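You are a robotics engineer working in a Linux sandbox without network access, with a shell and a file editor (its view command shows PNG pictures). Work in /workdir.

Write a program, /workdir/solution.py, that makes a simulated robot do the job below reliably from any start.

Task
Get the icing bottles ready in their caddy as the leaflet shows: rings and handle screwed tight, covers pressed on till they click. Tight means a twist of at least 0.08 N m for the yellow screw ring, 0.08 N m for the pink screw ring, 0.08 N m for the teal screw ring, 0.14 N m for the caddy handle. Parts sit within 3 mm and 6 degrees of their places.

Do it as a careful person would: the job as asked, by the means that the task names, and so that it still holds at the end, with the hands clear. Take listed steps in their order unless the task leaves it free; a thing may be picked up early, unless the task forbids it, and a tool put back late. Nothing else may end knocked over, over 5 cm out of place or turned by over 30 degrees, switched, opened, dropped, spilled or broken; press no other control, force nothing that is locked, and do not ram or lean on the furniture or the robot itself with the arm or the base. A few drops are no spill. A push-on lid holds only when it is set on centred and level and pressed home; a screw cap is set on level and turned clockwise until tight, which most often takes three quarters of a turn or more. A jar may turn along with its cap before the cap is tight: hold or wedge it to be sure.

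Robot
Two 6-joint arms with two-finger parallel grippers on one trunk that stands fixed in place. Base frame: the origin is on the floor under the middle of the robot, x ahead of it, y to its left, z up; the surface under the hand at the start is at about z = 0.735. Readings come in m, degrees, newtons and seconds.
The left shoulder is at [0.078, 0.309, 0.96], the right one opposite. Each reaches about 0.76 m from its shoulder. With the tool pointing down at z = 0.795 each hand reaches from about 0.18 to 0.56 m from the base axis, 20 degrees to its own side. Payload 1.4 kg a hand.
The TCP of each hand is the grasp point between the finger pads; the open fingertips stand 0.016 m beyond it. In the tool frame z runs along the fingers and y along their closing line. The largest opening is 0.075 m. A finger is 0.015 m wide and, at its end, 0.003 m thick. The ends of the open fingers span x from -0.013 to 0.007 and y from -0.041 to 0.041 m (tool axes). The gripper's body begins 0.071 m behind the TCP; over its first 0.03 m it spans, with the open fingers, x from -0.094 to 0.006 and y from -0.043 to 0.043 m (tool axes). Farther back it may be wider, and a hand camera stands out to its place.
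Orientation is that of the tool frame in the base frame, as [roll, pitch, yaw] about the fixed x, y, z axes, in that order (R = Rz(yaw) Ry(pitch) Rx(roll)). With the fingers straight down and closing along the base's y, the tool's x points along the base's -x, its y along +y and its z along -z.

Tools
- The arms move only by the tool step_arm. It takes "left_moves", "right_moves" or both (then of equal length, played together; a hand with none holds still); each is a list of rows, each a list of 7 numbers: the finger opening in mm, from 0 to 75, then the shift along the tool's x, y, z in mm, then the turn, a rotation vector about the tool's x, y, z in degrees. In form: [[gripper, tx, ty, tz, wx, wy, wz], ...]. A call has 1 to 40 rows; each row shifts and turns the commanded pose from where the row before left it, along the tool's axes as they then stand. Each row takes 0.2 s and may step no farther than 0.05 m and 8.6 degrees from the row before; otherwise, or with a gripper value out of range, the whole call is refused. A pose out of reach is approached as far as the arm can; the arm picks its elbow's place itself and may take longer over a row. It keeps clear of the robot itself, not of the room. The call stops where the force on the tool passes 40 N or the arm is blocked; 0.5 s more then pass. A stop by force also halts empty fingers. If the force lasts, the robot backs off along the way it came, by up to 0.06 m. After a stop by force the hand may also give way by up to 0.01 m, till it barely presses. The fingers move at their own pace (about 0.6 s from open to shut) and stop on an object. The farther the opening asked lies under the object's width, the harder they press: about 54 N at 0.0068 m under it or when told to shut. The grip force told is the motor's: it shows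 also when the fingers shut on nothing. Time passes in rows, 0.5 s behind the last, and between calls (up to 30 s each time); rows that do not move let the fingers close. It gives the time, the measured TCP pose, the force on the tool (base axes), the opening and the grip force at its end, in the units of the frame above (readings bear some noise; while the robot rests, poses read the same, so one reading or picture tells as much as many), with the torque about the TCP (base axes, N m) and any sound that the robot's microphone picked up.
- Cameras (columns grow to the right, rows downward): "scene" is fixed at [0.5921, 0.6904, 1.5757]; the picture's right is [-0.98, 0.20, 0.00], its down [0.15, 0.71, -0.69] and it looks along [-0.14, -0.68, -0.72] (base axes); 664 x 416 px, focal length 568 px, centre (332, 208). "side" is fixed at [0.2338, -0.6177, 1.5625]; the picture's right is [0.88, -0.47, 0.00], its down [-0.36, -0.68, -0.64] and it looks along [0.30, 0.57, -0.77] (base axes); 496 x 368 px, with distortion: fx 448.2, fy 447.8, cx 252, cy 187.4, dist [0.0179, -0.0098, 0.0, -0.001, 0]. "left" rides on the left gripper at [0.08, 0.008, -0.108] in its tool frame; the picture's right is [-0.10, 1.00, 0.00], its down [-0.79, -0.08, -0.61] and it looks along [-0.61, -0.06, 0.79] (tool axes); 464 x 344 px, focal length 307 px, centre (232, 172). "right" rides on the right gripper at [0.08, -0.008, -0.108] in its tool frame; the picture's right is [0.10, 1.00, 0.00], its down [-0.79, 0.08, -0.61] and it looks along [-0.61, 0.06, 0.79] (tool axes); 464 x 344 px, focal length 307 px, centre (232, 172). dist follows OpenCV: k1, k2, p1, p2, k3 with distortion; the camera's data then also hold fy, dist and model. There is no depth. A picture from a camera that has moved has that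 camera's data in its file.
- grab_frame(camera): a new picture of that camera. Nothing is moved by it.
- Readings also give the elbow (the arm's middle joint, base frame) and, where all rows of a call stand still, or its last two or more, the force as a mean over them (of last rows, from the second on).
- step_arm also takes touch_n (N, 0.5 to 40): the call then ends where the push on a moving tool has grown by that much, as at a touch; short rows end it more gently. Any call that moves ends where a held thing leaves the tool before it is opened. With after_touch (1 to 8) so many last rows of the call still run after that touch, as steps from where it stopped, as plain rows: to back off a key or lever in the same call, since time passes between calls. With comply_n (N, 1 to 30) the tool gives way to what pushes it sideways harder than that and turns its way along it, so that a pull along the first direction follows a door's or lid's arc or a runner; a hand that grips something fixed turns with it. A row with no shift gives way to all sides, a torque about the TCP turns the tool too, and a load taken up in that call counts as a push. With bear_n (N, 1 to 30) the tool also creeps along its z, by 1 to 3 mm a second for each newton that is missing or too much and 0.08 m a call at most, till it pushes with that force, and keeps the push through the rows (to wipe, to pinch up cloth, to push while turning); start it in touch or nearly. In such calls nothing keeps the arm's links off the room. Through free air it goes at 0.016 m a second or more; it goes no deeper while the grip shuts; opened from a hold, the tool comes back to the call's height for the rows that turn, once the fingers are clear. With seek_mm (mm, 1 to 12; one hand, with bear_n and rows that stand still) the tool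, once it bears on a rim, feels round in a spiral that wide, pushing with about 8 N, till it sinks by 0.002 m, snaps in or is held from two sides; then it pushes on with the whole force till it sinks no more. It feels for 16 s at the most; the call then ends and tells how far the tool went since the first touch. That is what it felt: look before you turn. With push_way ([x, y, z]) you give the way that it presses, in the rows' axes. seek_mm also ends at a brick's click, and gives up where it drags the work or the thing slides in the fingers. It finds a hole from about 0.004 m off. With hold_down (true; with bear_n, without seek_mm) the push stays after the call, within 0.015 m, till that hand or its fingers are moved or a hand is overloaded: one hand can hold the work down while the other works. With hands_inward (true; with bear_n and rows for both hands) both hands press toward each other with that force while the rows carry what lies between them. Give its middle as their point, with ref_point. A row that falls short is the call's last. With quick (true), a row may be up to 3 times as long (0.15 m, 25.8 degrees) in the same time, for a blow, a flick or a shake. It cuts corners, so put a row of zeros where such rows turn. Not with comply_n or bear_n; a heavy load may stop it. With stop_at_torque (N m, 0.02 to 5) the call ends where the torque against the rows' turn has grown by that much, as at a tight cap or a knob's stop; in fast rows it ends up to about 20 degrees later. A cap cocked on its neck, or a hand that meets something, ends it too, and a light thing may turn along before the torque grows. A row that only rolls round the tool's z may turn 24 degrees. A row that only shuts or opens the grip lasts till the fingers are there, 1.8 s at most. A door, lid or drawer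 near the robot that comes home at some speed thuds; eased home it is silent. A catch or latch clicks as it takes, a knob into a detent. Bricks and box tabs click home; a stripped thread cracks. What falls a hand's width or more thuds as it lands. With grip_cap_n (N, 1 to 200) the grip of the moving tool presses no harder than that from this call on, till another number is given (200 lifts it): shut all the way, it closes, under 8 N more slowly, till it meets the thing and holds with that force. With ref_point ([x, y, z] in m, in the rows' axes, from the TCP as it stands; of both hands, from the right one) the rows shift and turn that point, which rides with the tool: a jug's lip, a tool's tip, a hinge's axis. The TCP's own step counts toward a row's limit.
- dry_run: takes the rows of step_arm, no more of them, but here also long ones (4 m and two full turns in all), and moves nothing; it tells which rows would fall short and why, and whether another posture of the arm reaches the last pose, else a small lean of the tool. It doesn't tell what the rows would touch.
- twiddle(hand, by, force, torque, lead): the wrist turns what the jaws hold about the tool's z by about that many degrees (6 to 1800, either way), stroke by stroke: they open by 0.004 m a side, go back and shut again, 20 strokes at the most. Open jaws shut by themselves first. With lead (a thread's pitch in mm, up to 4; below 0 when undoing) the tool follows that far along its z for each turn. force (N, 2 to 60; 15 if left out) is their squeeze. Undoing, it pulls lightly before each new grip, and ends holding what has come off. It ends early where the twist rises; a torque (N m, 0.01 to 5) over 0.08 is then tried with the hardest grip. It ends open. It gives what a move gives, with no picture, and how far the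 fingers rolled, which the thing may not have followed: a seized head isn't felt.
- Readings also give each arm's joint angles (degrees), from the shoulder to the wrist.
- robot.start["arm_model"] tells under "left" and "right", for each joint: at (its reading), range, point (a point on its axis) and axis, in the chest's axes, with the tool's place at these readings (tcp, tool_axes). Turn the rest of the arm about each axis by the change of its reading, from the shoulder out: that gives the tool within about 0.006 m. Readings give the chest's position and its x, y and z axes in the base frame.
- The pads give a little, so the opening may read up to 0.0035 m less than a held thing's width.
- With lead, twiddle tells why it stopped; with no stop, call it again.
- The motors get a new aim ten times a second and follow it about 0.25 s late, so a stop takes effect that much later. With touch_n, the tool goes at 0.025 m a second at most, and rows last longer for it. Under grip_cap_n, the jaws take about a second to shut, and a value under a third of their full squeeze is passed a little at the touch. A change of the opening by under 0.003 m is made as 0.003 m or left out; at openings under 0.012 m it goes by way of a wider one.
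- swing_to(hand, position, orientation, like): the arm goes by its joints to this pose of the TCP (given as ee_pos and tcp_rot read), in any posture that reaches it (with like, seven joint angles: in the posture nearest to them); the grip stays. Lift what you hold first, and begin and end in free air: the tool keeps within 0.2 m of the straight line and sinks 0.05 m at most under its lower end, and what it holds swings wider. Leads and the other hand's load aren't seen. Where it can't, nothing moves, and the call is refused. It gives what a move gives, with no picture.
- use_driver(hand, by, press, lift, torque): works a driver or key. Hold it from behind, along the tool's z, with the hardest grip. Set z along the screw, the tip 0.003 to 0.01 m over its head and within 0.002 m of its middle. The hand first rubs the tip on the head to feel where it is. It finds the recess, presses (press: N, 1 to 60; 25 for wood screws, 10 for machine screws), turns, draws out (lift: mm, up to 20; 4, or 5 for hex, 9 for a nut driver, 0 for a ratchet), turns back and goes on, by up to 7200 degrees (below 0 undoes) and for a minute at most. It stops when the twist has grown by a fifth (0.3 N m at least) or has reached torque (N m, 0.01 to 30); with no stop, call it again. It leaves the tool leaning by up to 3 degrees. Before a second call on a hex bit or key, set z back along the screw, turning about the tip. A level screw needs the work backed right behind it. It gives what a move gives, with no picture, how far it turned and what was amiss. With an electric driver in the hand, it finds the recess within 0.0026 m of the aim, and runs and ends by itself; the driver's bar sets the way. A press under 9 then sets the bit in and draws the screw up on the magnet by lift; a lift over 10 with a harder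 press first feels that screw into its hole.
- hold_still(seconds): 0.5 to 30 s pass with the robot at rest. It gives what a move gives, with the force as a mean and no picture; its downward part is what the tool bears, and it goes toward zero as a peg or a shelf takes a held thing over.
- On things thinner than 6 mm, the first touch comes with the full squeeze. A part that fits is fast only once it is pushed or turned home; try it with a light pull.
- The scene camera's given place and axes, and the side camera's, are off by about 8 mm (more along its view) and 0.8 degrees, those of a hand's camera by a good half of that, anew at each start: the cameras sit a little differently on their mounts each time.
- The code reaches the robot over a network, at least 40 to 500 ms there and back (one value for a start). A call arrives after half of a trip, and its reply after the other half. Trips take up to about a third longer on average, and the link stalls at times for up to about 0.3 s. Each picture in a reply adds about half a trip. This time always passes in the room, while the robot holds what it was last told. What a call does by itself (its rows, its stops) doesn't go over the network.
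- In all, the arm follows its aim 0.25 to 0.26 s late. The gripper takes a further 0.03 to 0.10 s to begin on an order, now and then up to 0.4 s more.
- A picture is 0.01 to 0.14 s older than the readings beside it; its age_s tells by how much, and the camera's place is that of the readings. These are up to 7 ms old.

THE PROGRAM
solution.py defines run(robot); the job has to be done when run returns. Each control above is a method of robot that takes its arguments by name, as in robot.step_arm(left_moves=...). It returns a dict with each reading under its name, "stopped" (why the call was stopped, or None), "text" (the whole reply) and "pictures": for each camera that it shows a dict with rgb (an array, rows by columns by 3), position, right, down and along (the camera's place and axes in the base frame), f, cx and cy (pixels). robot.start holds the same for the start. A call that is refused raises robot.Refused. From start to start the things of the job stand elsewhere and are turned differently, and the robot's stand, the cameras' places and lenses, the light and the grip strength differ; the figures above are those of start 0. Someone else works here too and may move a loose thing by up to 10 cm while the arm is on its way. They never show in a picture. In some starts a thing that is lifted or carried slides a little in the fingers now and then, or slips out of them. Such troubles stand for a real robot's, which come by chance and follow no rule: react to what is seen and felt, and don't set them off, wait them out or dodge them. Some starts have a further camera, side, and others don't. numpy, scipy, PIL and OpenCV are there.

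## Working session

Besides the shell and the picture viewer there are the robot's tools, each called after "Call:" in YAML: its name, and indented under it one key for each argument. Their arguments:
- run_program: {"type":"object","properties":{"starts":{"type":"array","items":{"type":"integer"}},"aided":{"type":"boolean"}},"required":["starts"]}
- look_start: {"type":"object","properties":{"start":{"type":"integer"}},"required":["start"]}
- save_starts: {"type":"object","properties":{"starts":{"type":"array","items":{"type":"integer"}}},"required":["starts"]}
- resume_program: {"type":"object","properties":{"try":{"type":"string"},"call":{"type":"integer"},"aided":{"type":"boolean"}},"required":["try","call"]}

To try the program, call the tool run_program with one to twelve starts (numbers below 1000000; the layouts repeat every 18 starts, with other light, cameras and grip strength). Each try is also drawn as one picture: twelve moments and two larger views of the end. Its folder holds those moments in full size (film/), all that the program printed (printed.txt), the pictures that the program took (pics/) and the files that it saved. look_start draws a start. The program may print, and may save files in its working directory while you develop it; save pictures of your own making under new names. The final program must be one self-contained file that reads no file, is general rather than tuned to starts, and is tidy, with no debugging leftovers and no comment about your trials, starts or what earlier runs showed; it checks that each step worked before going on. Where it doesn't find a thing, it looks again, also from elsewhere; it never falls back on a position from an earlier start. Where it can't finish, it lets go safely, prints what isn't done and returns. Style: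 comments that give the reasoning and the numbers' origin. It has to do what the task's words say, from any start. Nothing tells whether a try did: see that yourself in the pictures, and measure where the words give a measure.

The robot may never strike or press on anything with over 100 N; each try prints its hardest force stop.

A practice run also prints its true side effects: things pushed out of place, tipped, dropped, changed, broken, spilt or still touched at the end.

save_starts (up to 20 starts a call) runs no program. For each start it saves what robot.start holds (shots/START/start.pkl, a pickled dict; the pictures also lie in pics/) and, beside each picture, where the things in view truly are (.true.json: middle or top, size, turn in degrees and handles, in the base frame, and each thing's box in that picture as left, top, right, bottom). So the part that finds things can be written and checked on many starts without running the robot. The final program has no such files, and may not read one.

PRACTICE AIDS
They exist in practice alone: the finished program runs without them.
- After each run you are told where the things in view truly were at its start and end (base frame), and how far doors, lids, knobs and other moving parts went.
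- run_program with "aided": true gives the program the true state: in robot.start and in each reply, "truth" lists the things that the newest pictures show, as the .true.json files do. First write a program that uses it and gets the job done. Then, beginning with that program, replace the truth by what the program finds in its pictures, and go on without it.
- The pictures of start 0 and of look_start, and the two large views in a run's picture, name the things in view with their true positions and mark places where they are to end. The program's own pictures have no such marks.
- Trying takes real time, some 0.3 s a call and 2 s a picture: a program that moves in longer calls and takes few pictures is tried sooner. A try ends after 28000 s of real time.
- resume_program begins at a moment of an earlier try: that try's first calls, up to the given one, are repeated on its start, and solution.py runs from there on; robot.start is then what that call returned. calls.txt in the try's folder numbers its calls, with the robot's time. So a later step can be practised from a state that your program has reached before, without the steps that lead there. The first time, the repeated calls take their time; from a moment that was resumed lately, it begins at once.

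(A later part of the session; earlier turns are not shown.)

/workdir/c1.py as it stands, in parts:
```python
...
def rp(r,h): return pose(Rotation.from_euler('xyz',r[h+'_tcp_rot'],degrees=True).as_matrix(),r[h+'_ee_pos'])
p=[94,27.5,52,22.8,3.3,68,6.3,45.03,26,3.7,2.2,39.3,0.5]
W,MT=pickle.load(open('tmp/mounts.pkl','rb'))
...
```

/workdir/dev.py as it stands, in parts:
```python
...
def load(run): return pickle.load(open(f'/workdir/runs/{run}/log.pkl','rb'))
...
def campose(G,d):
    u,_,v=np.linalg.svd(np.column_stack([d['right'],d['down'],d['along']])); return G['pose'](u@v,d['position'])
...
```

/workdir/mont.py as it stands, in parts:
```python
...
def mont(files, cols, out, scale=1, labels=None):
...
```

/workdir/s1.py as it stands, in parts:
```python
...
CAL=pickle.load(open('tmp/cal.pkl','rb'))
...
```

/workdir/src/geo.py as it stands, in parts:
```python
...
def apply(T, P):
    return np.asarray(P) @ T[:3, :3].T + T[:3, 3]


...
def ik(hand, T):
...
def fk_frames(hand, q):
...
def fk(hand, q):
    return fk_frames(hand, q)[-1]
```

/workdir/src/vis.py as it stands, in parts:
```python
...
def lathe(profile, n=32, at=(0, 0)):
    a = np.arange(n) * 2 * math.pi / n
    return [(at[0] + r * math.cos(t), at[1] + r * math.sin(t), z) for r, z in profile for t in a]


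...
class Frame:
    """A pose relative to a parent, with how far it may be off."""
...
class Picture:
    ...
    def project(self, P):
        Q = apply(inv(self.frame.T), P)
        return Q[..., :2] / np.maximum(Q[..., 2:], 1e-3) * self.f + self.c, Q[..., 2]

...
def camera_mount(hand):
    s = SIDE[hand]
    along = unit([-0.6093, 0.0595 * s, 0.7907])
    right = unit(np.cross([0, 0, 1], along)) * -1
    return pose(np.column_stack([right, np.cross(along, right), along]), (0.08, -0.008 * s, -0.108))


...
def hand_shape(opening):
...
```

View /workdir/tmp/a.png

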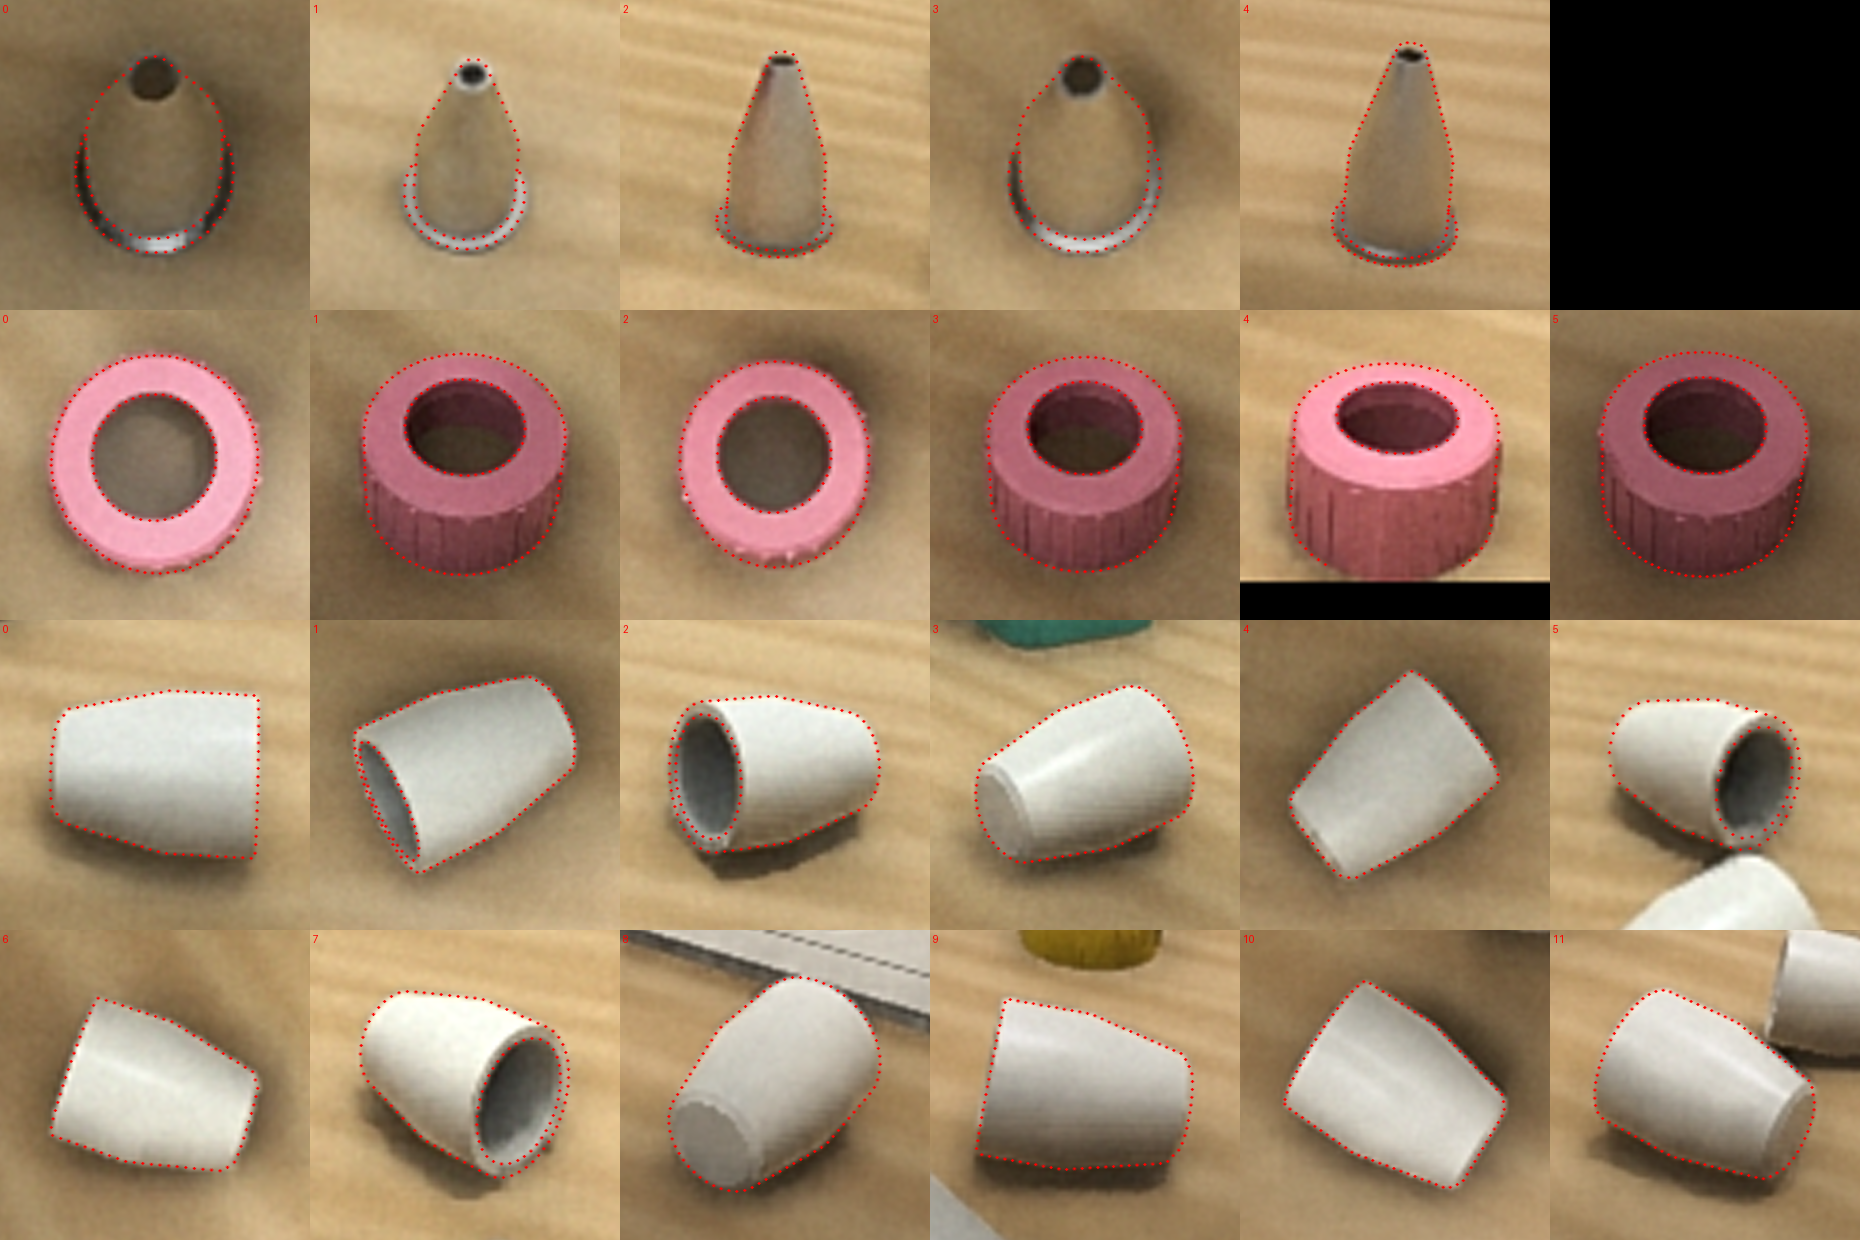

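View /workdir/tmp/b.png

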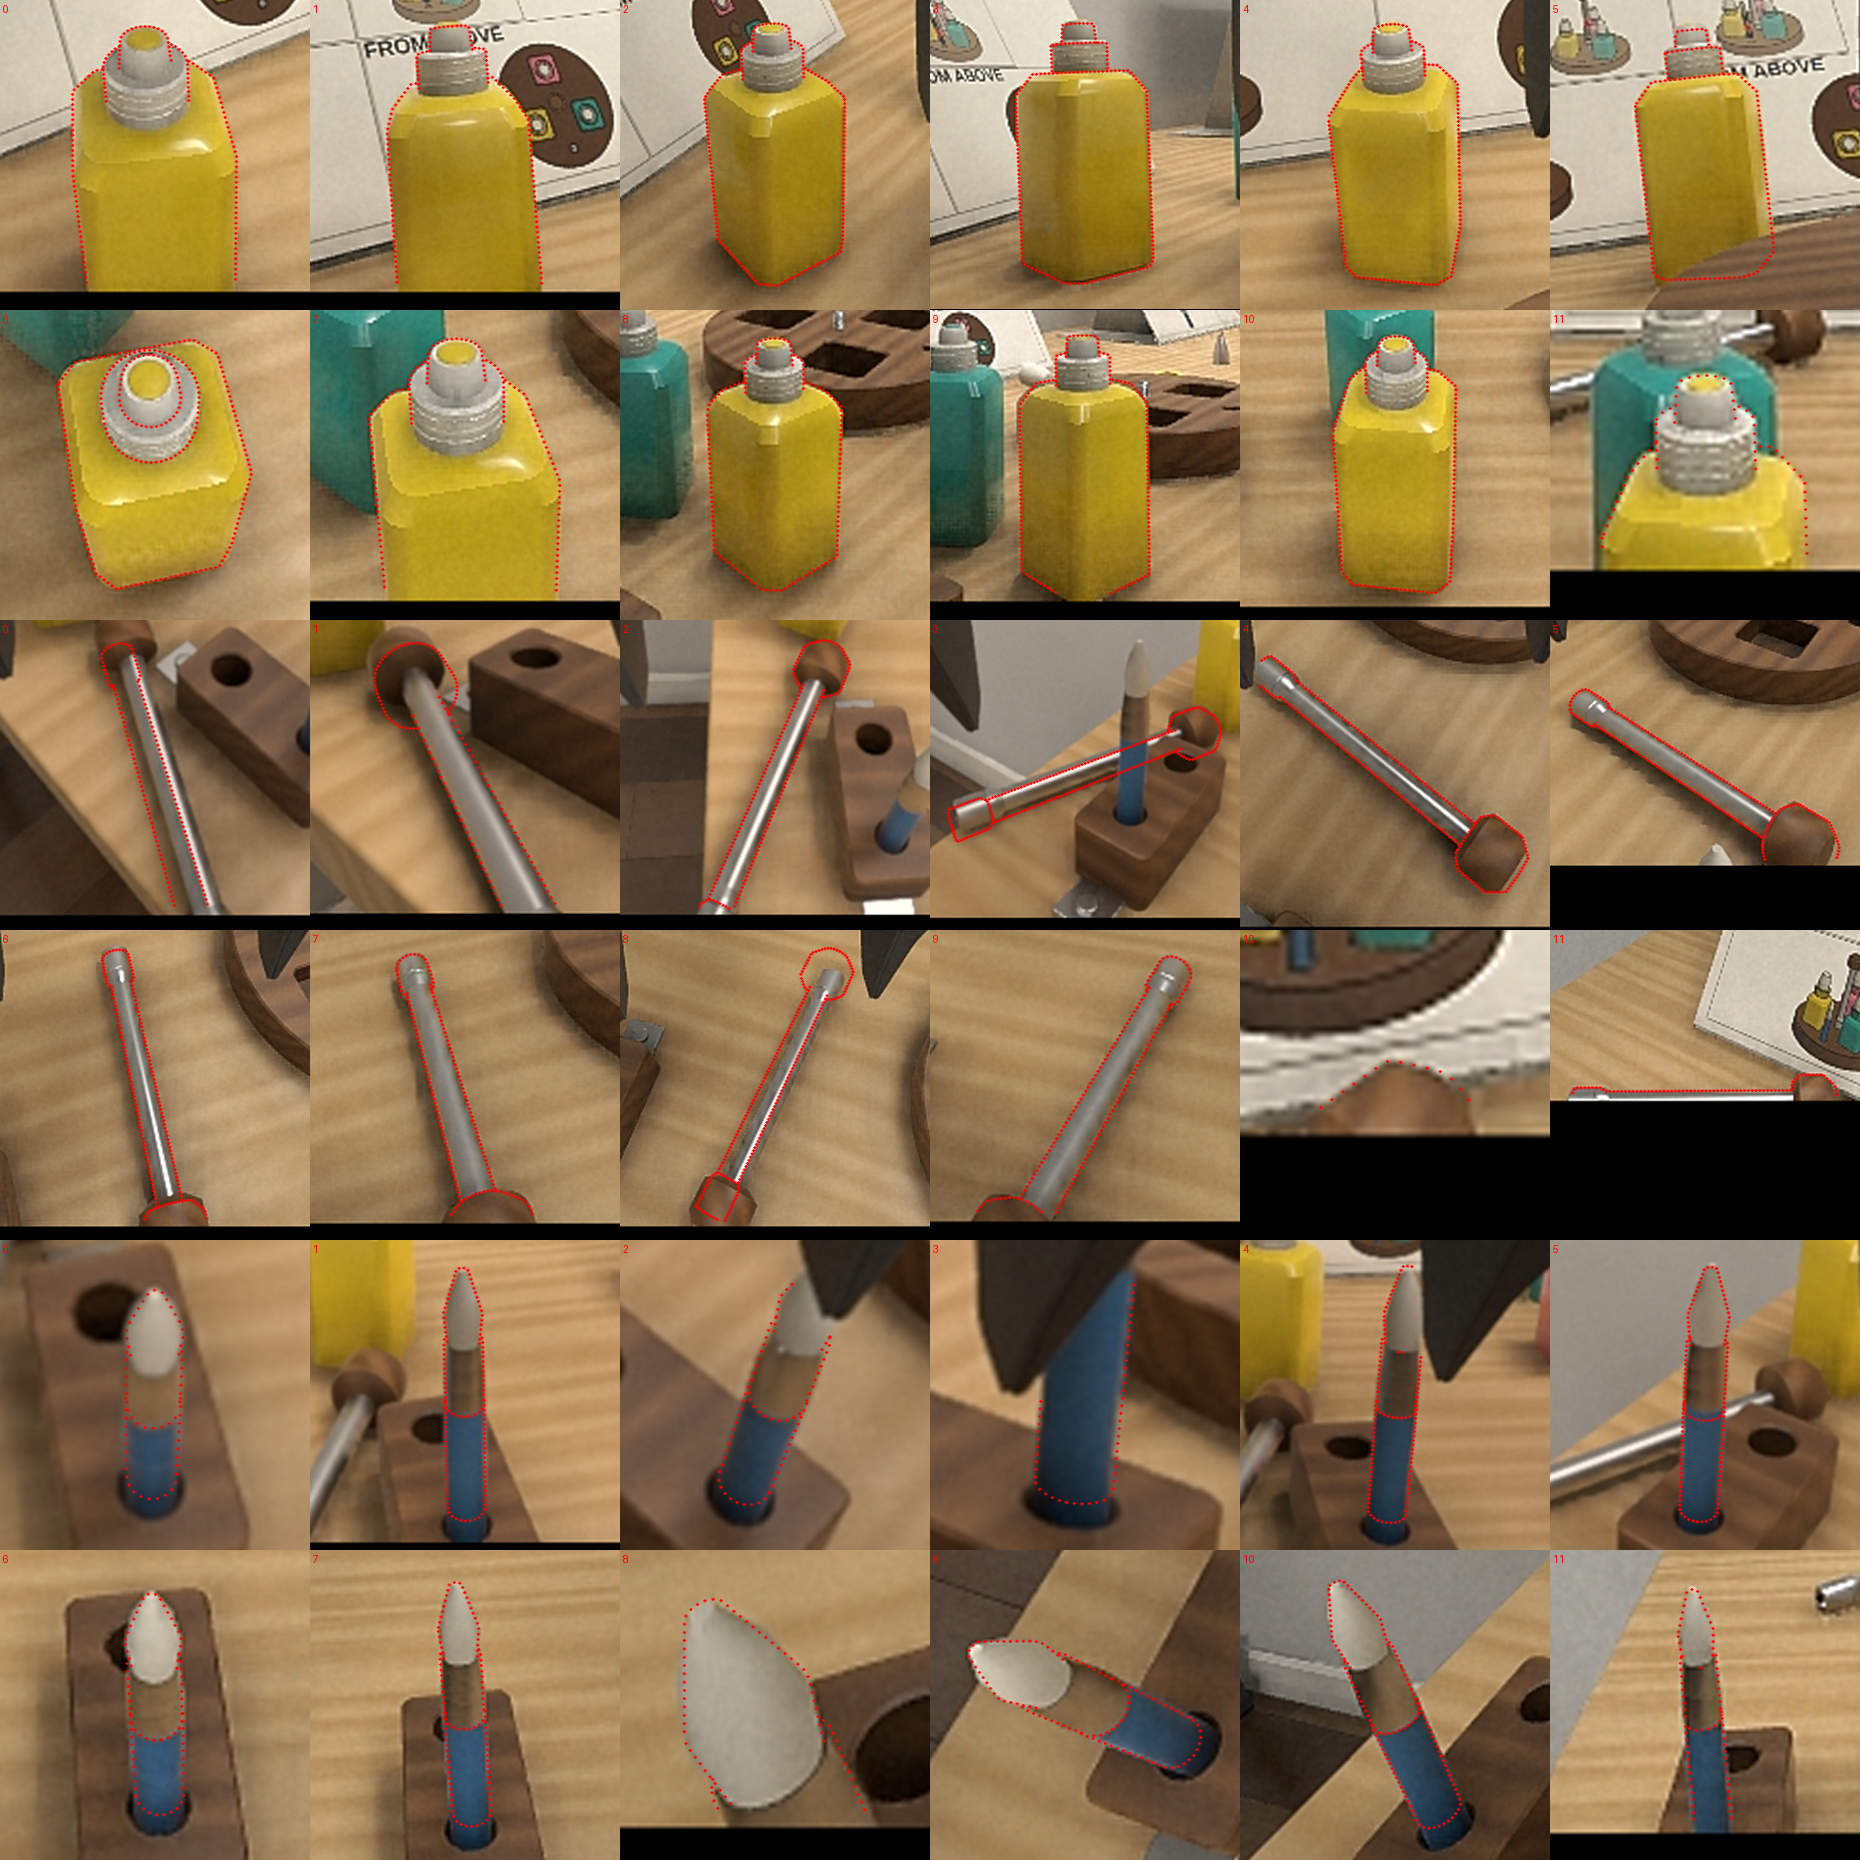

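```bash
cd /workdir && cat > h1.py <<'E'
from s1 import *
ims=[]
def box(x,y,z): return [(a,b,c) for a in x for b in y for c in z]
for s in (12,1,3):
    st=pickle.load(open(f'shots/{s}/start.pkl','rb'))
    for l in load('004_start%d'%s):
        if l[0] not in('hand','shut'): continue
        (h,d),=l[1]['pictures'].items()
        if h!='right': continue
        x=CAL[s]
        tool=Frame(fk(h,ik(h,rp(l[2],h))+x[33:39]*DEG)); pic=Picture(d,Frame(MT[s,h],tool))
        q=ik('left',rp(l[2],'left'))+x[3:9]*DEG; F=fk_frames('left',q)
        if pic.project(F[6][:3,3])[0][1]>330 or pic.project(F[6][:3,3])[0][1]<0: continue
        im=cv2.resize((255*(pic.raw/255.)**0.6).astype('uint8'),None,fx=2,fy=2,interpolation=cv2.INTER_CUBIC)
        C=camera_mount('left')
        S=[p.verts for p in hand_shape(l[2]['left_width']) if p.planes is not None]+[np.array(lathe([(30,-100),(30,-215)],24,(-44,0)))*MM,apply(C,np.array(box((-10,10),(-10,10),(-22,-2)))*MM)]
        for V in S:
            uv=pic.project(apply(F[6],V))[0]*2+.5
            cv2.polylines(im,[(cv2.convexHull(uv.astype('float32'))*16).astype(np.int32)],True,(255,0,0),1,cv2.LINE_AA,4)
        for f in F: 
            u=pic.project(f[:3,3])[0]*2; cv2.circle(im,(int(u[0]),int(u[1])),4,(0,255,0),-1)
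        ims.append(np.ascontiguousarray(im[::-1,::-1]))
print(len(ims)); mont(ims[:4],2,'tmp/a.png')
E
python3 h1.py
```

```text
9
```

View /workdir/tmp/a.png

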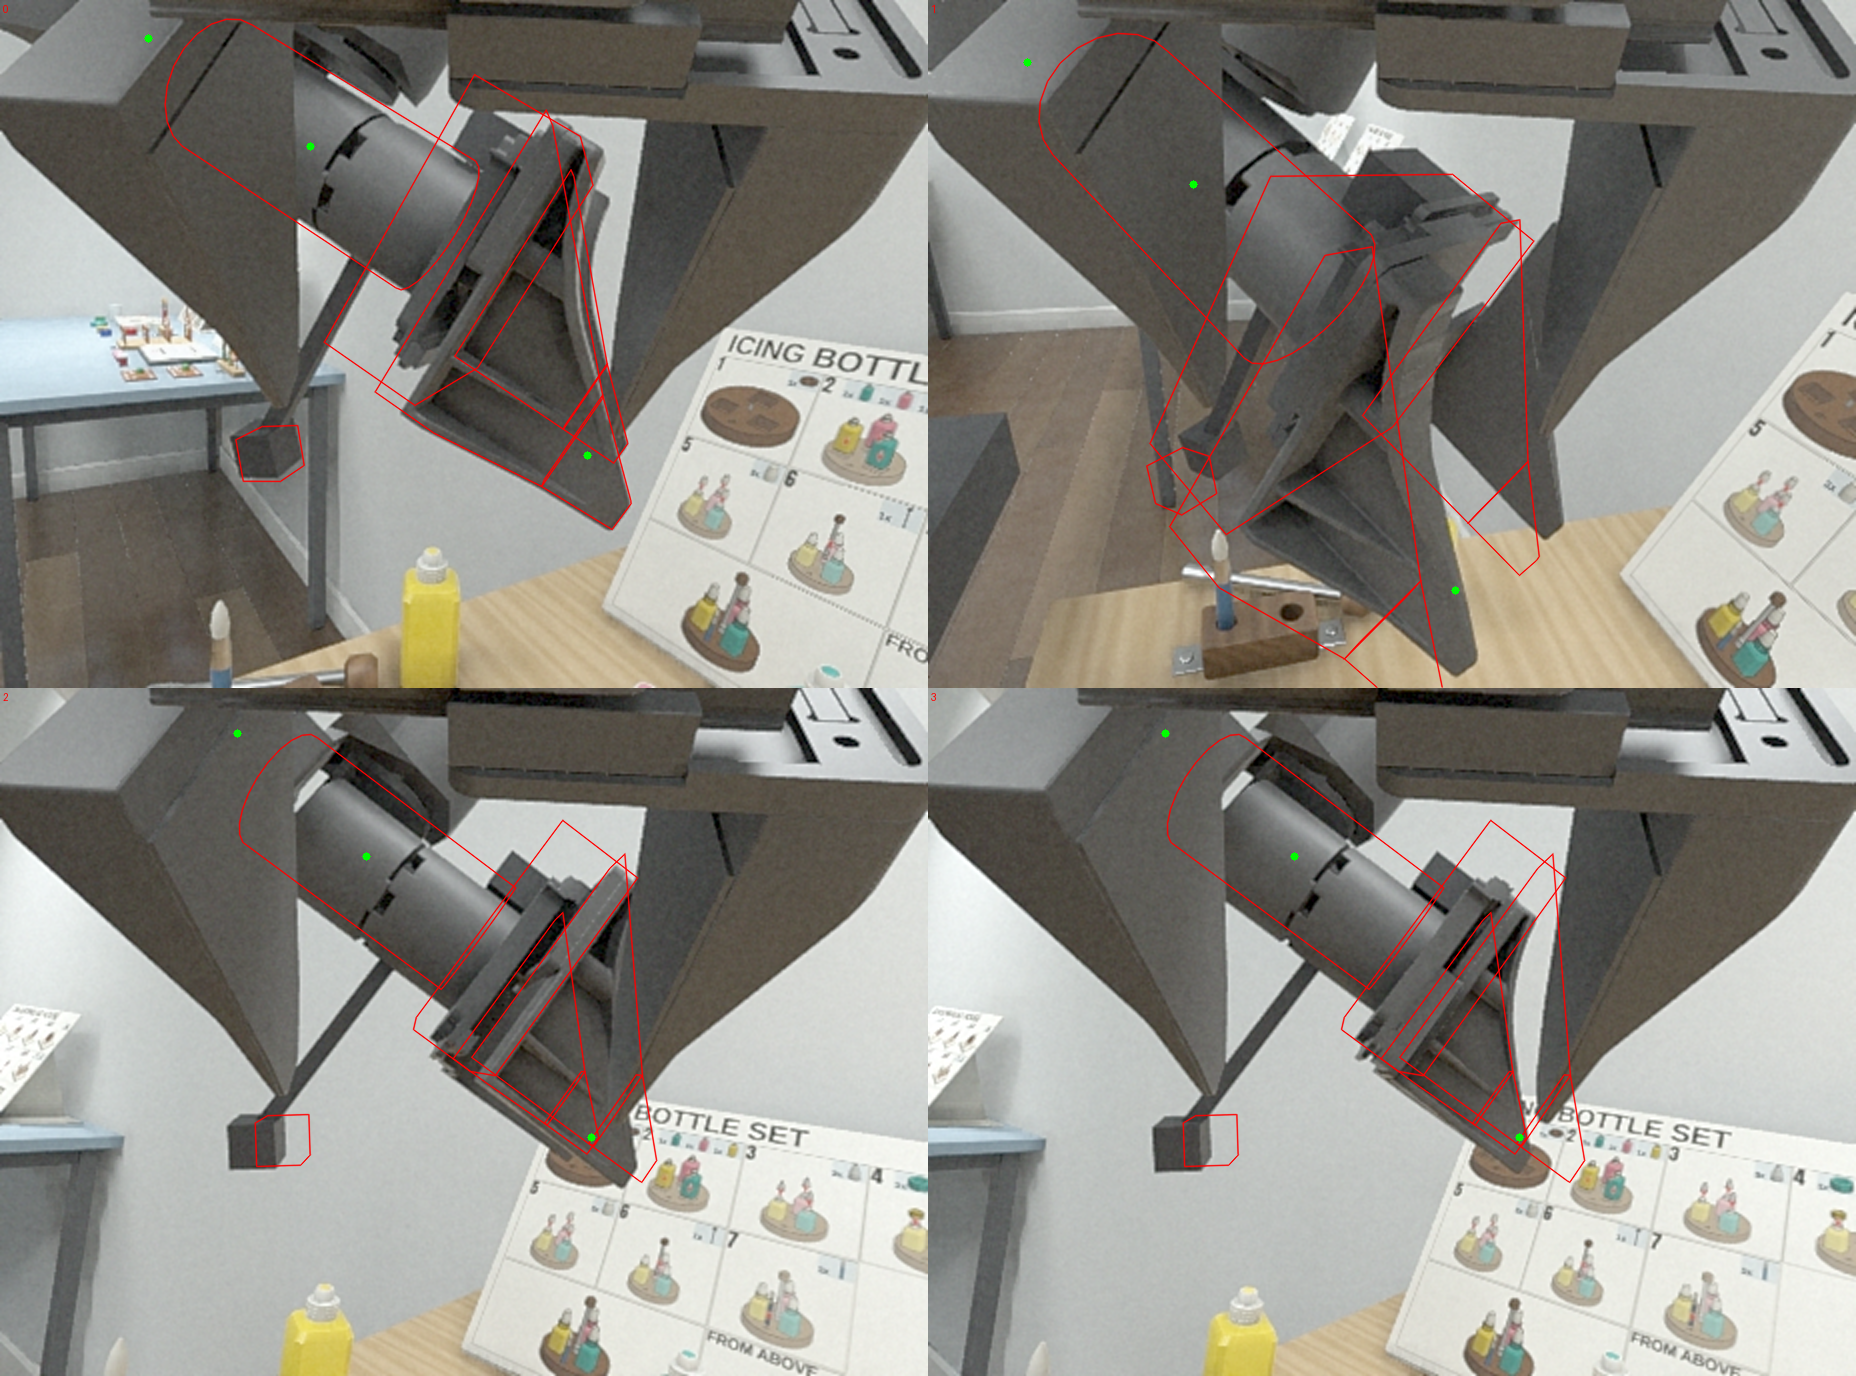

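```bash
cd /workdir && ls runs/005_start1 runs/005_start1/pics | head -30; head -5 runs/005_start1/calls.txt; cat > h2.py <<'E'
from c1 import *
ims=[]
def box(x,y,z): return np.array([(a,b,c) for a in x for b in y for c in z])
for s in (0,2,5,7,9,10,13,15):
    st=pickle.load(open(f'shots/{s}/start.pkl','rb'))
    d=st['pictures']['scene']; pic=Picture(d,Frame(campose(G,d)))
    im=cv2.resize((255*(pic.raw/255.)**0.6).astype('uint8'),None,fx=1.4,fy=1.4,interpolation=cv2.INTER_CUBIC)
    for B in [box((-0.0,0.15),(-0.38,0.38),(0.85,0.893))]:
        uv=pic.project(B)[0]*1.4
        for i in range(8):
            for j in range(i):
                if bin(i^j).count('1')==1: cv2.line(im,tuple(uv[i].astype(int)),tuple(uv[j].astype(int)),(255,0,0))
    ims.append(im)
mont(ims[:6],2,'tmp/a.png')
E
python3 h2.py
```

```text
runs/005_start1:
calls.txt
film
film.png
log.pkl
pics
printed.txt
solution.py

runs/005_start1/pics:
000_left.json
000_left.png
000_right.json
000_right.png
000_scene.json
000_scene.png
000_side.json
000_side.png
005_left.json
005_left.png
007_left.json
007_left.png
009_left.json
009_left.png
011_left.json
011_left.png
013_left.json
013_left.png
016_left.json
016_left.png
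1 1.0 s step_arm
2 2.7 s step_arm
3 5.2 s step_arm
4 5.3 s grab_frame
5 6.5 s step_arm
```

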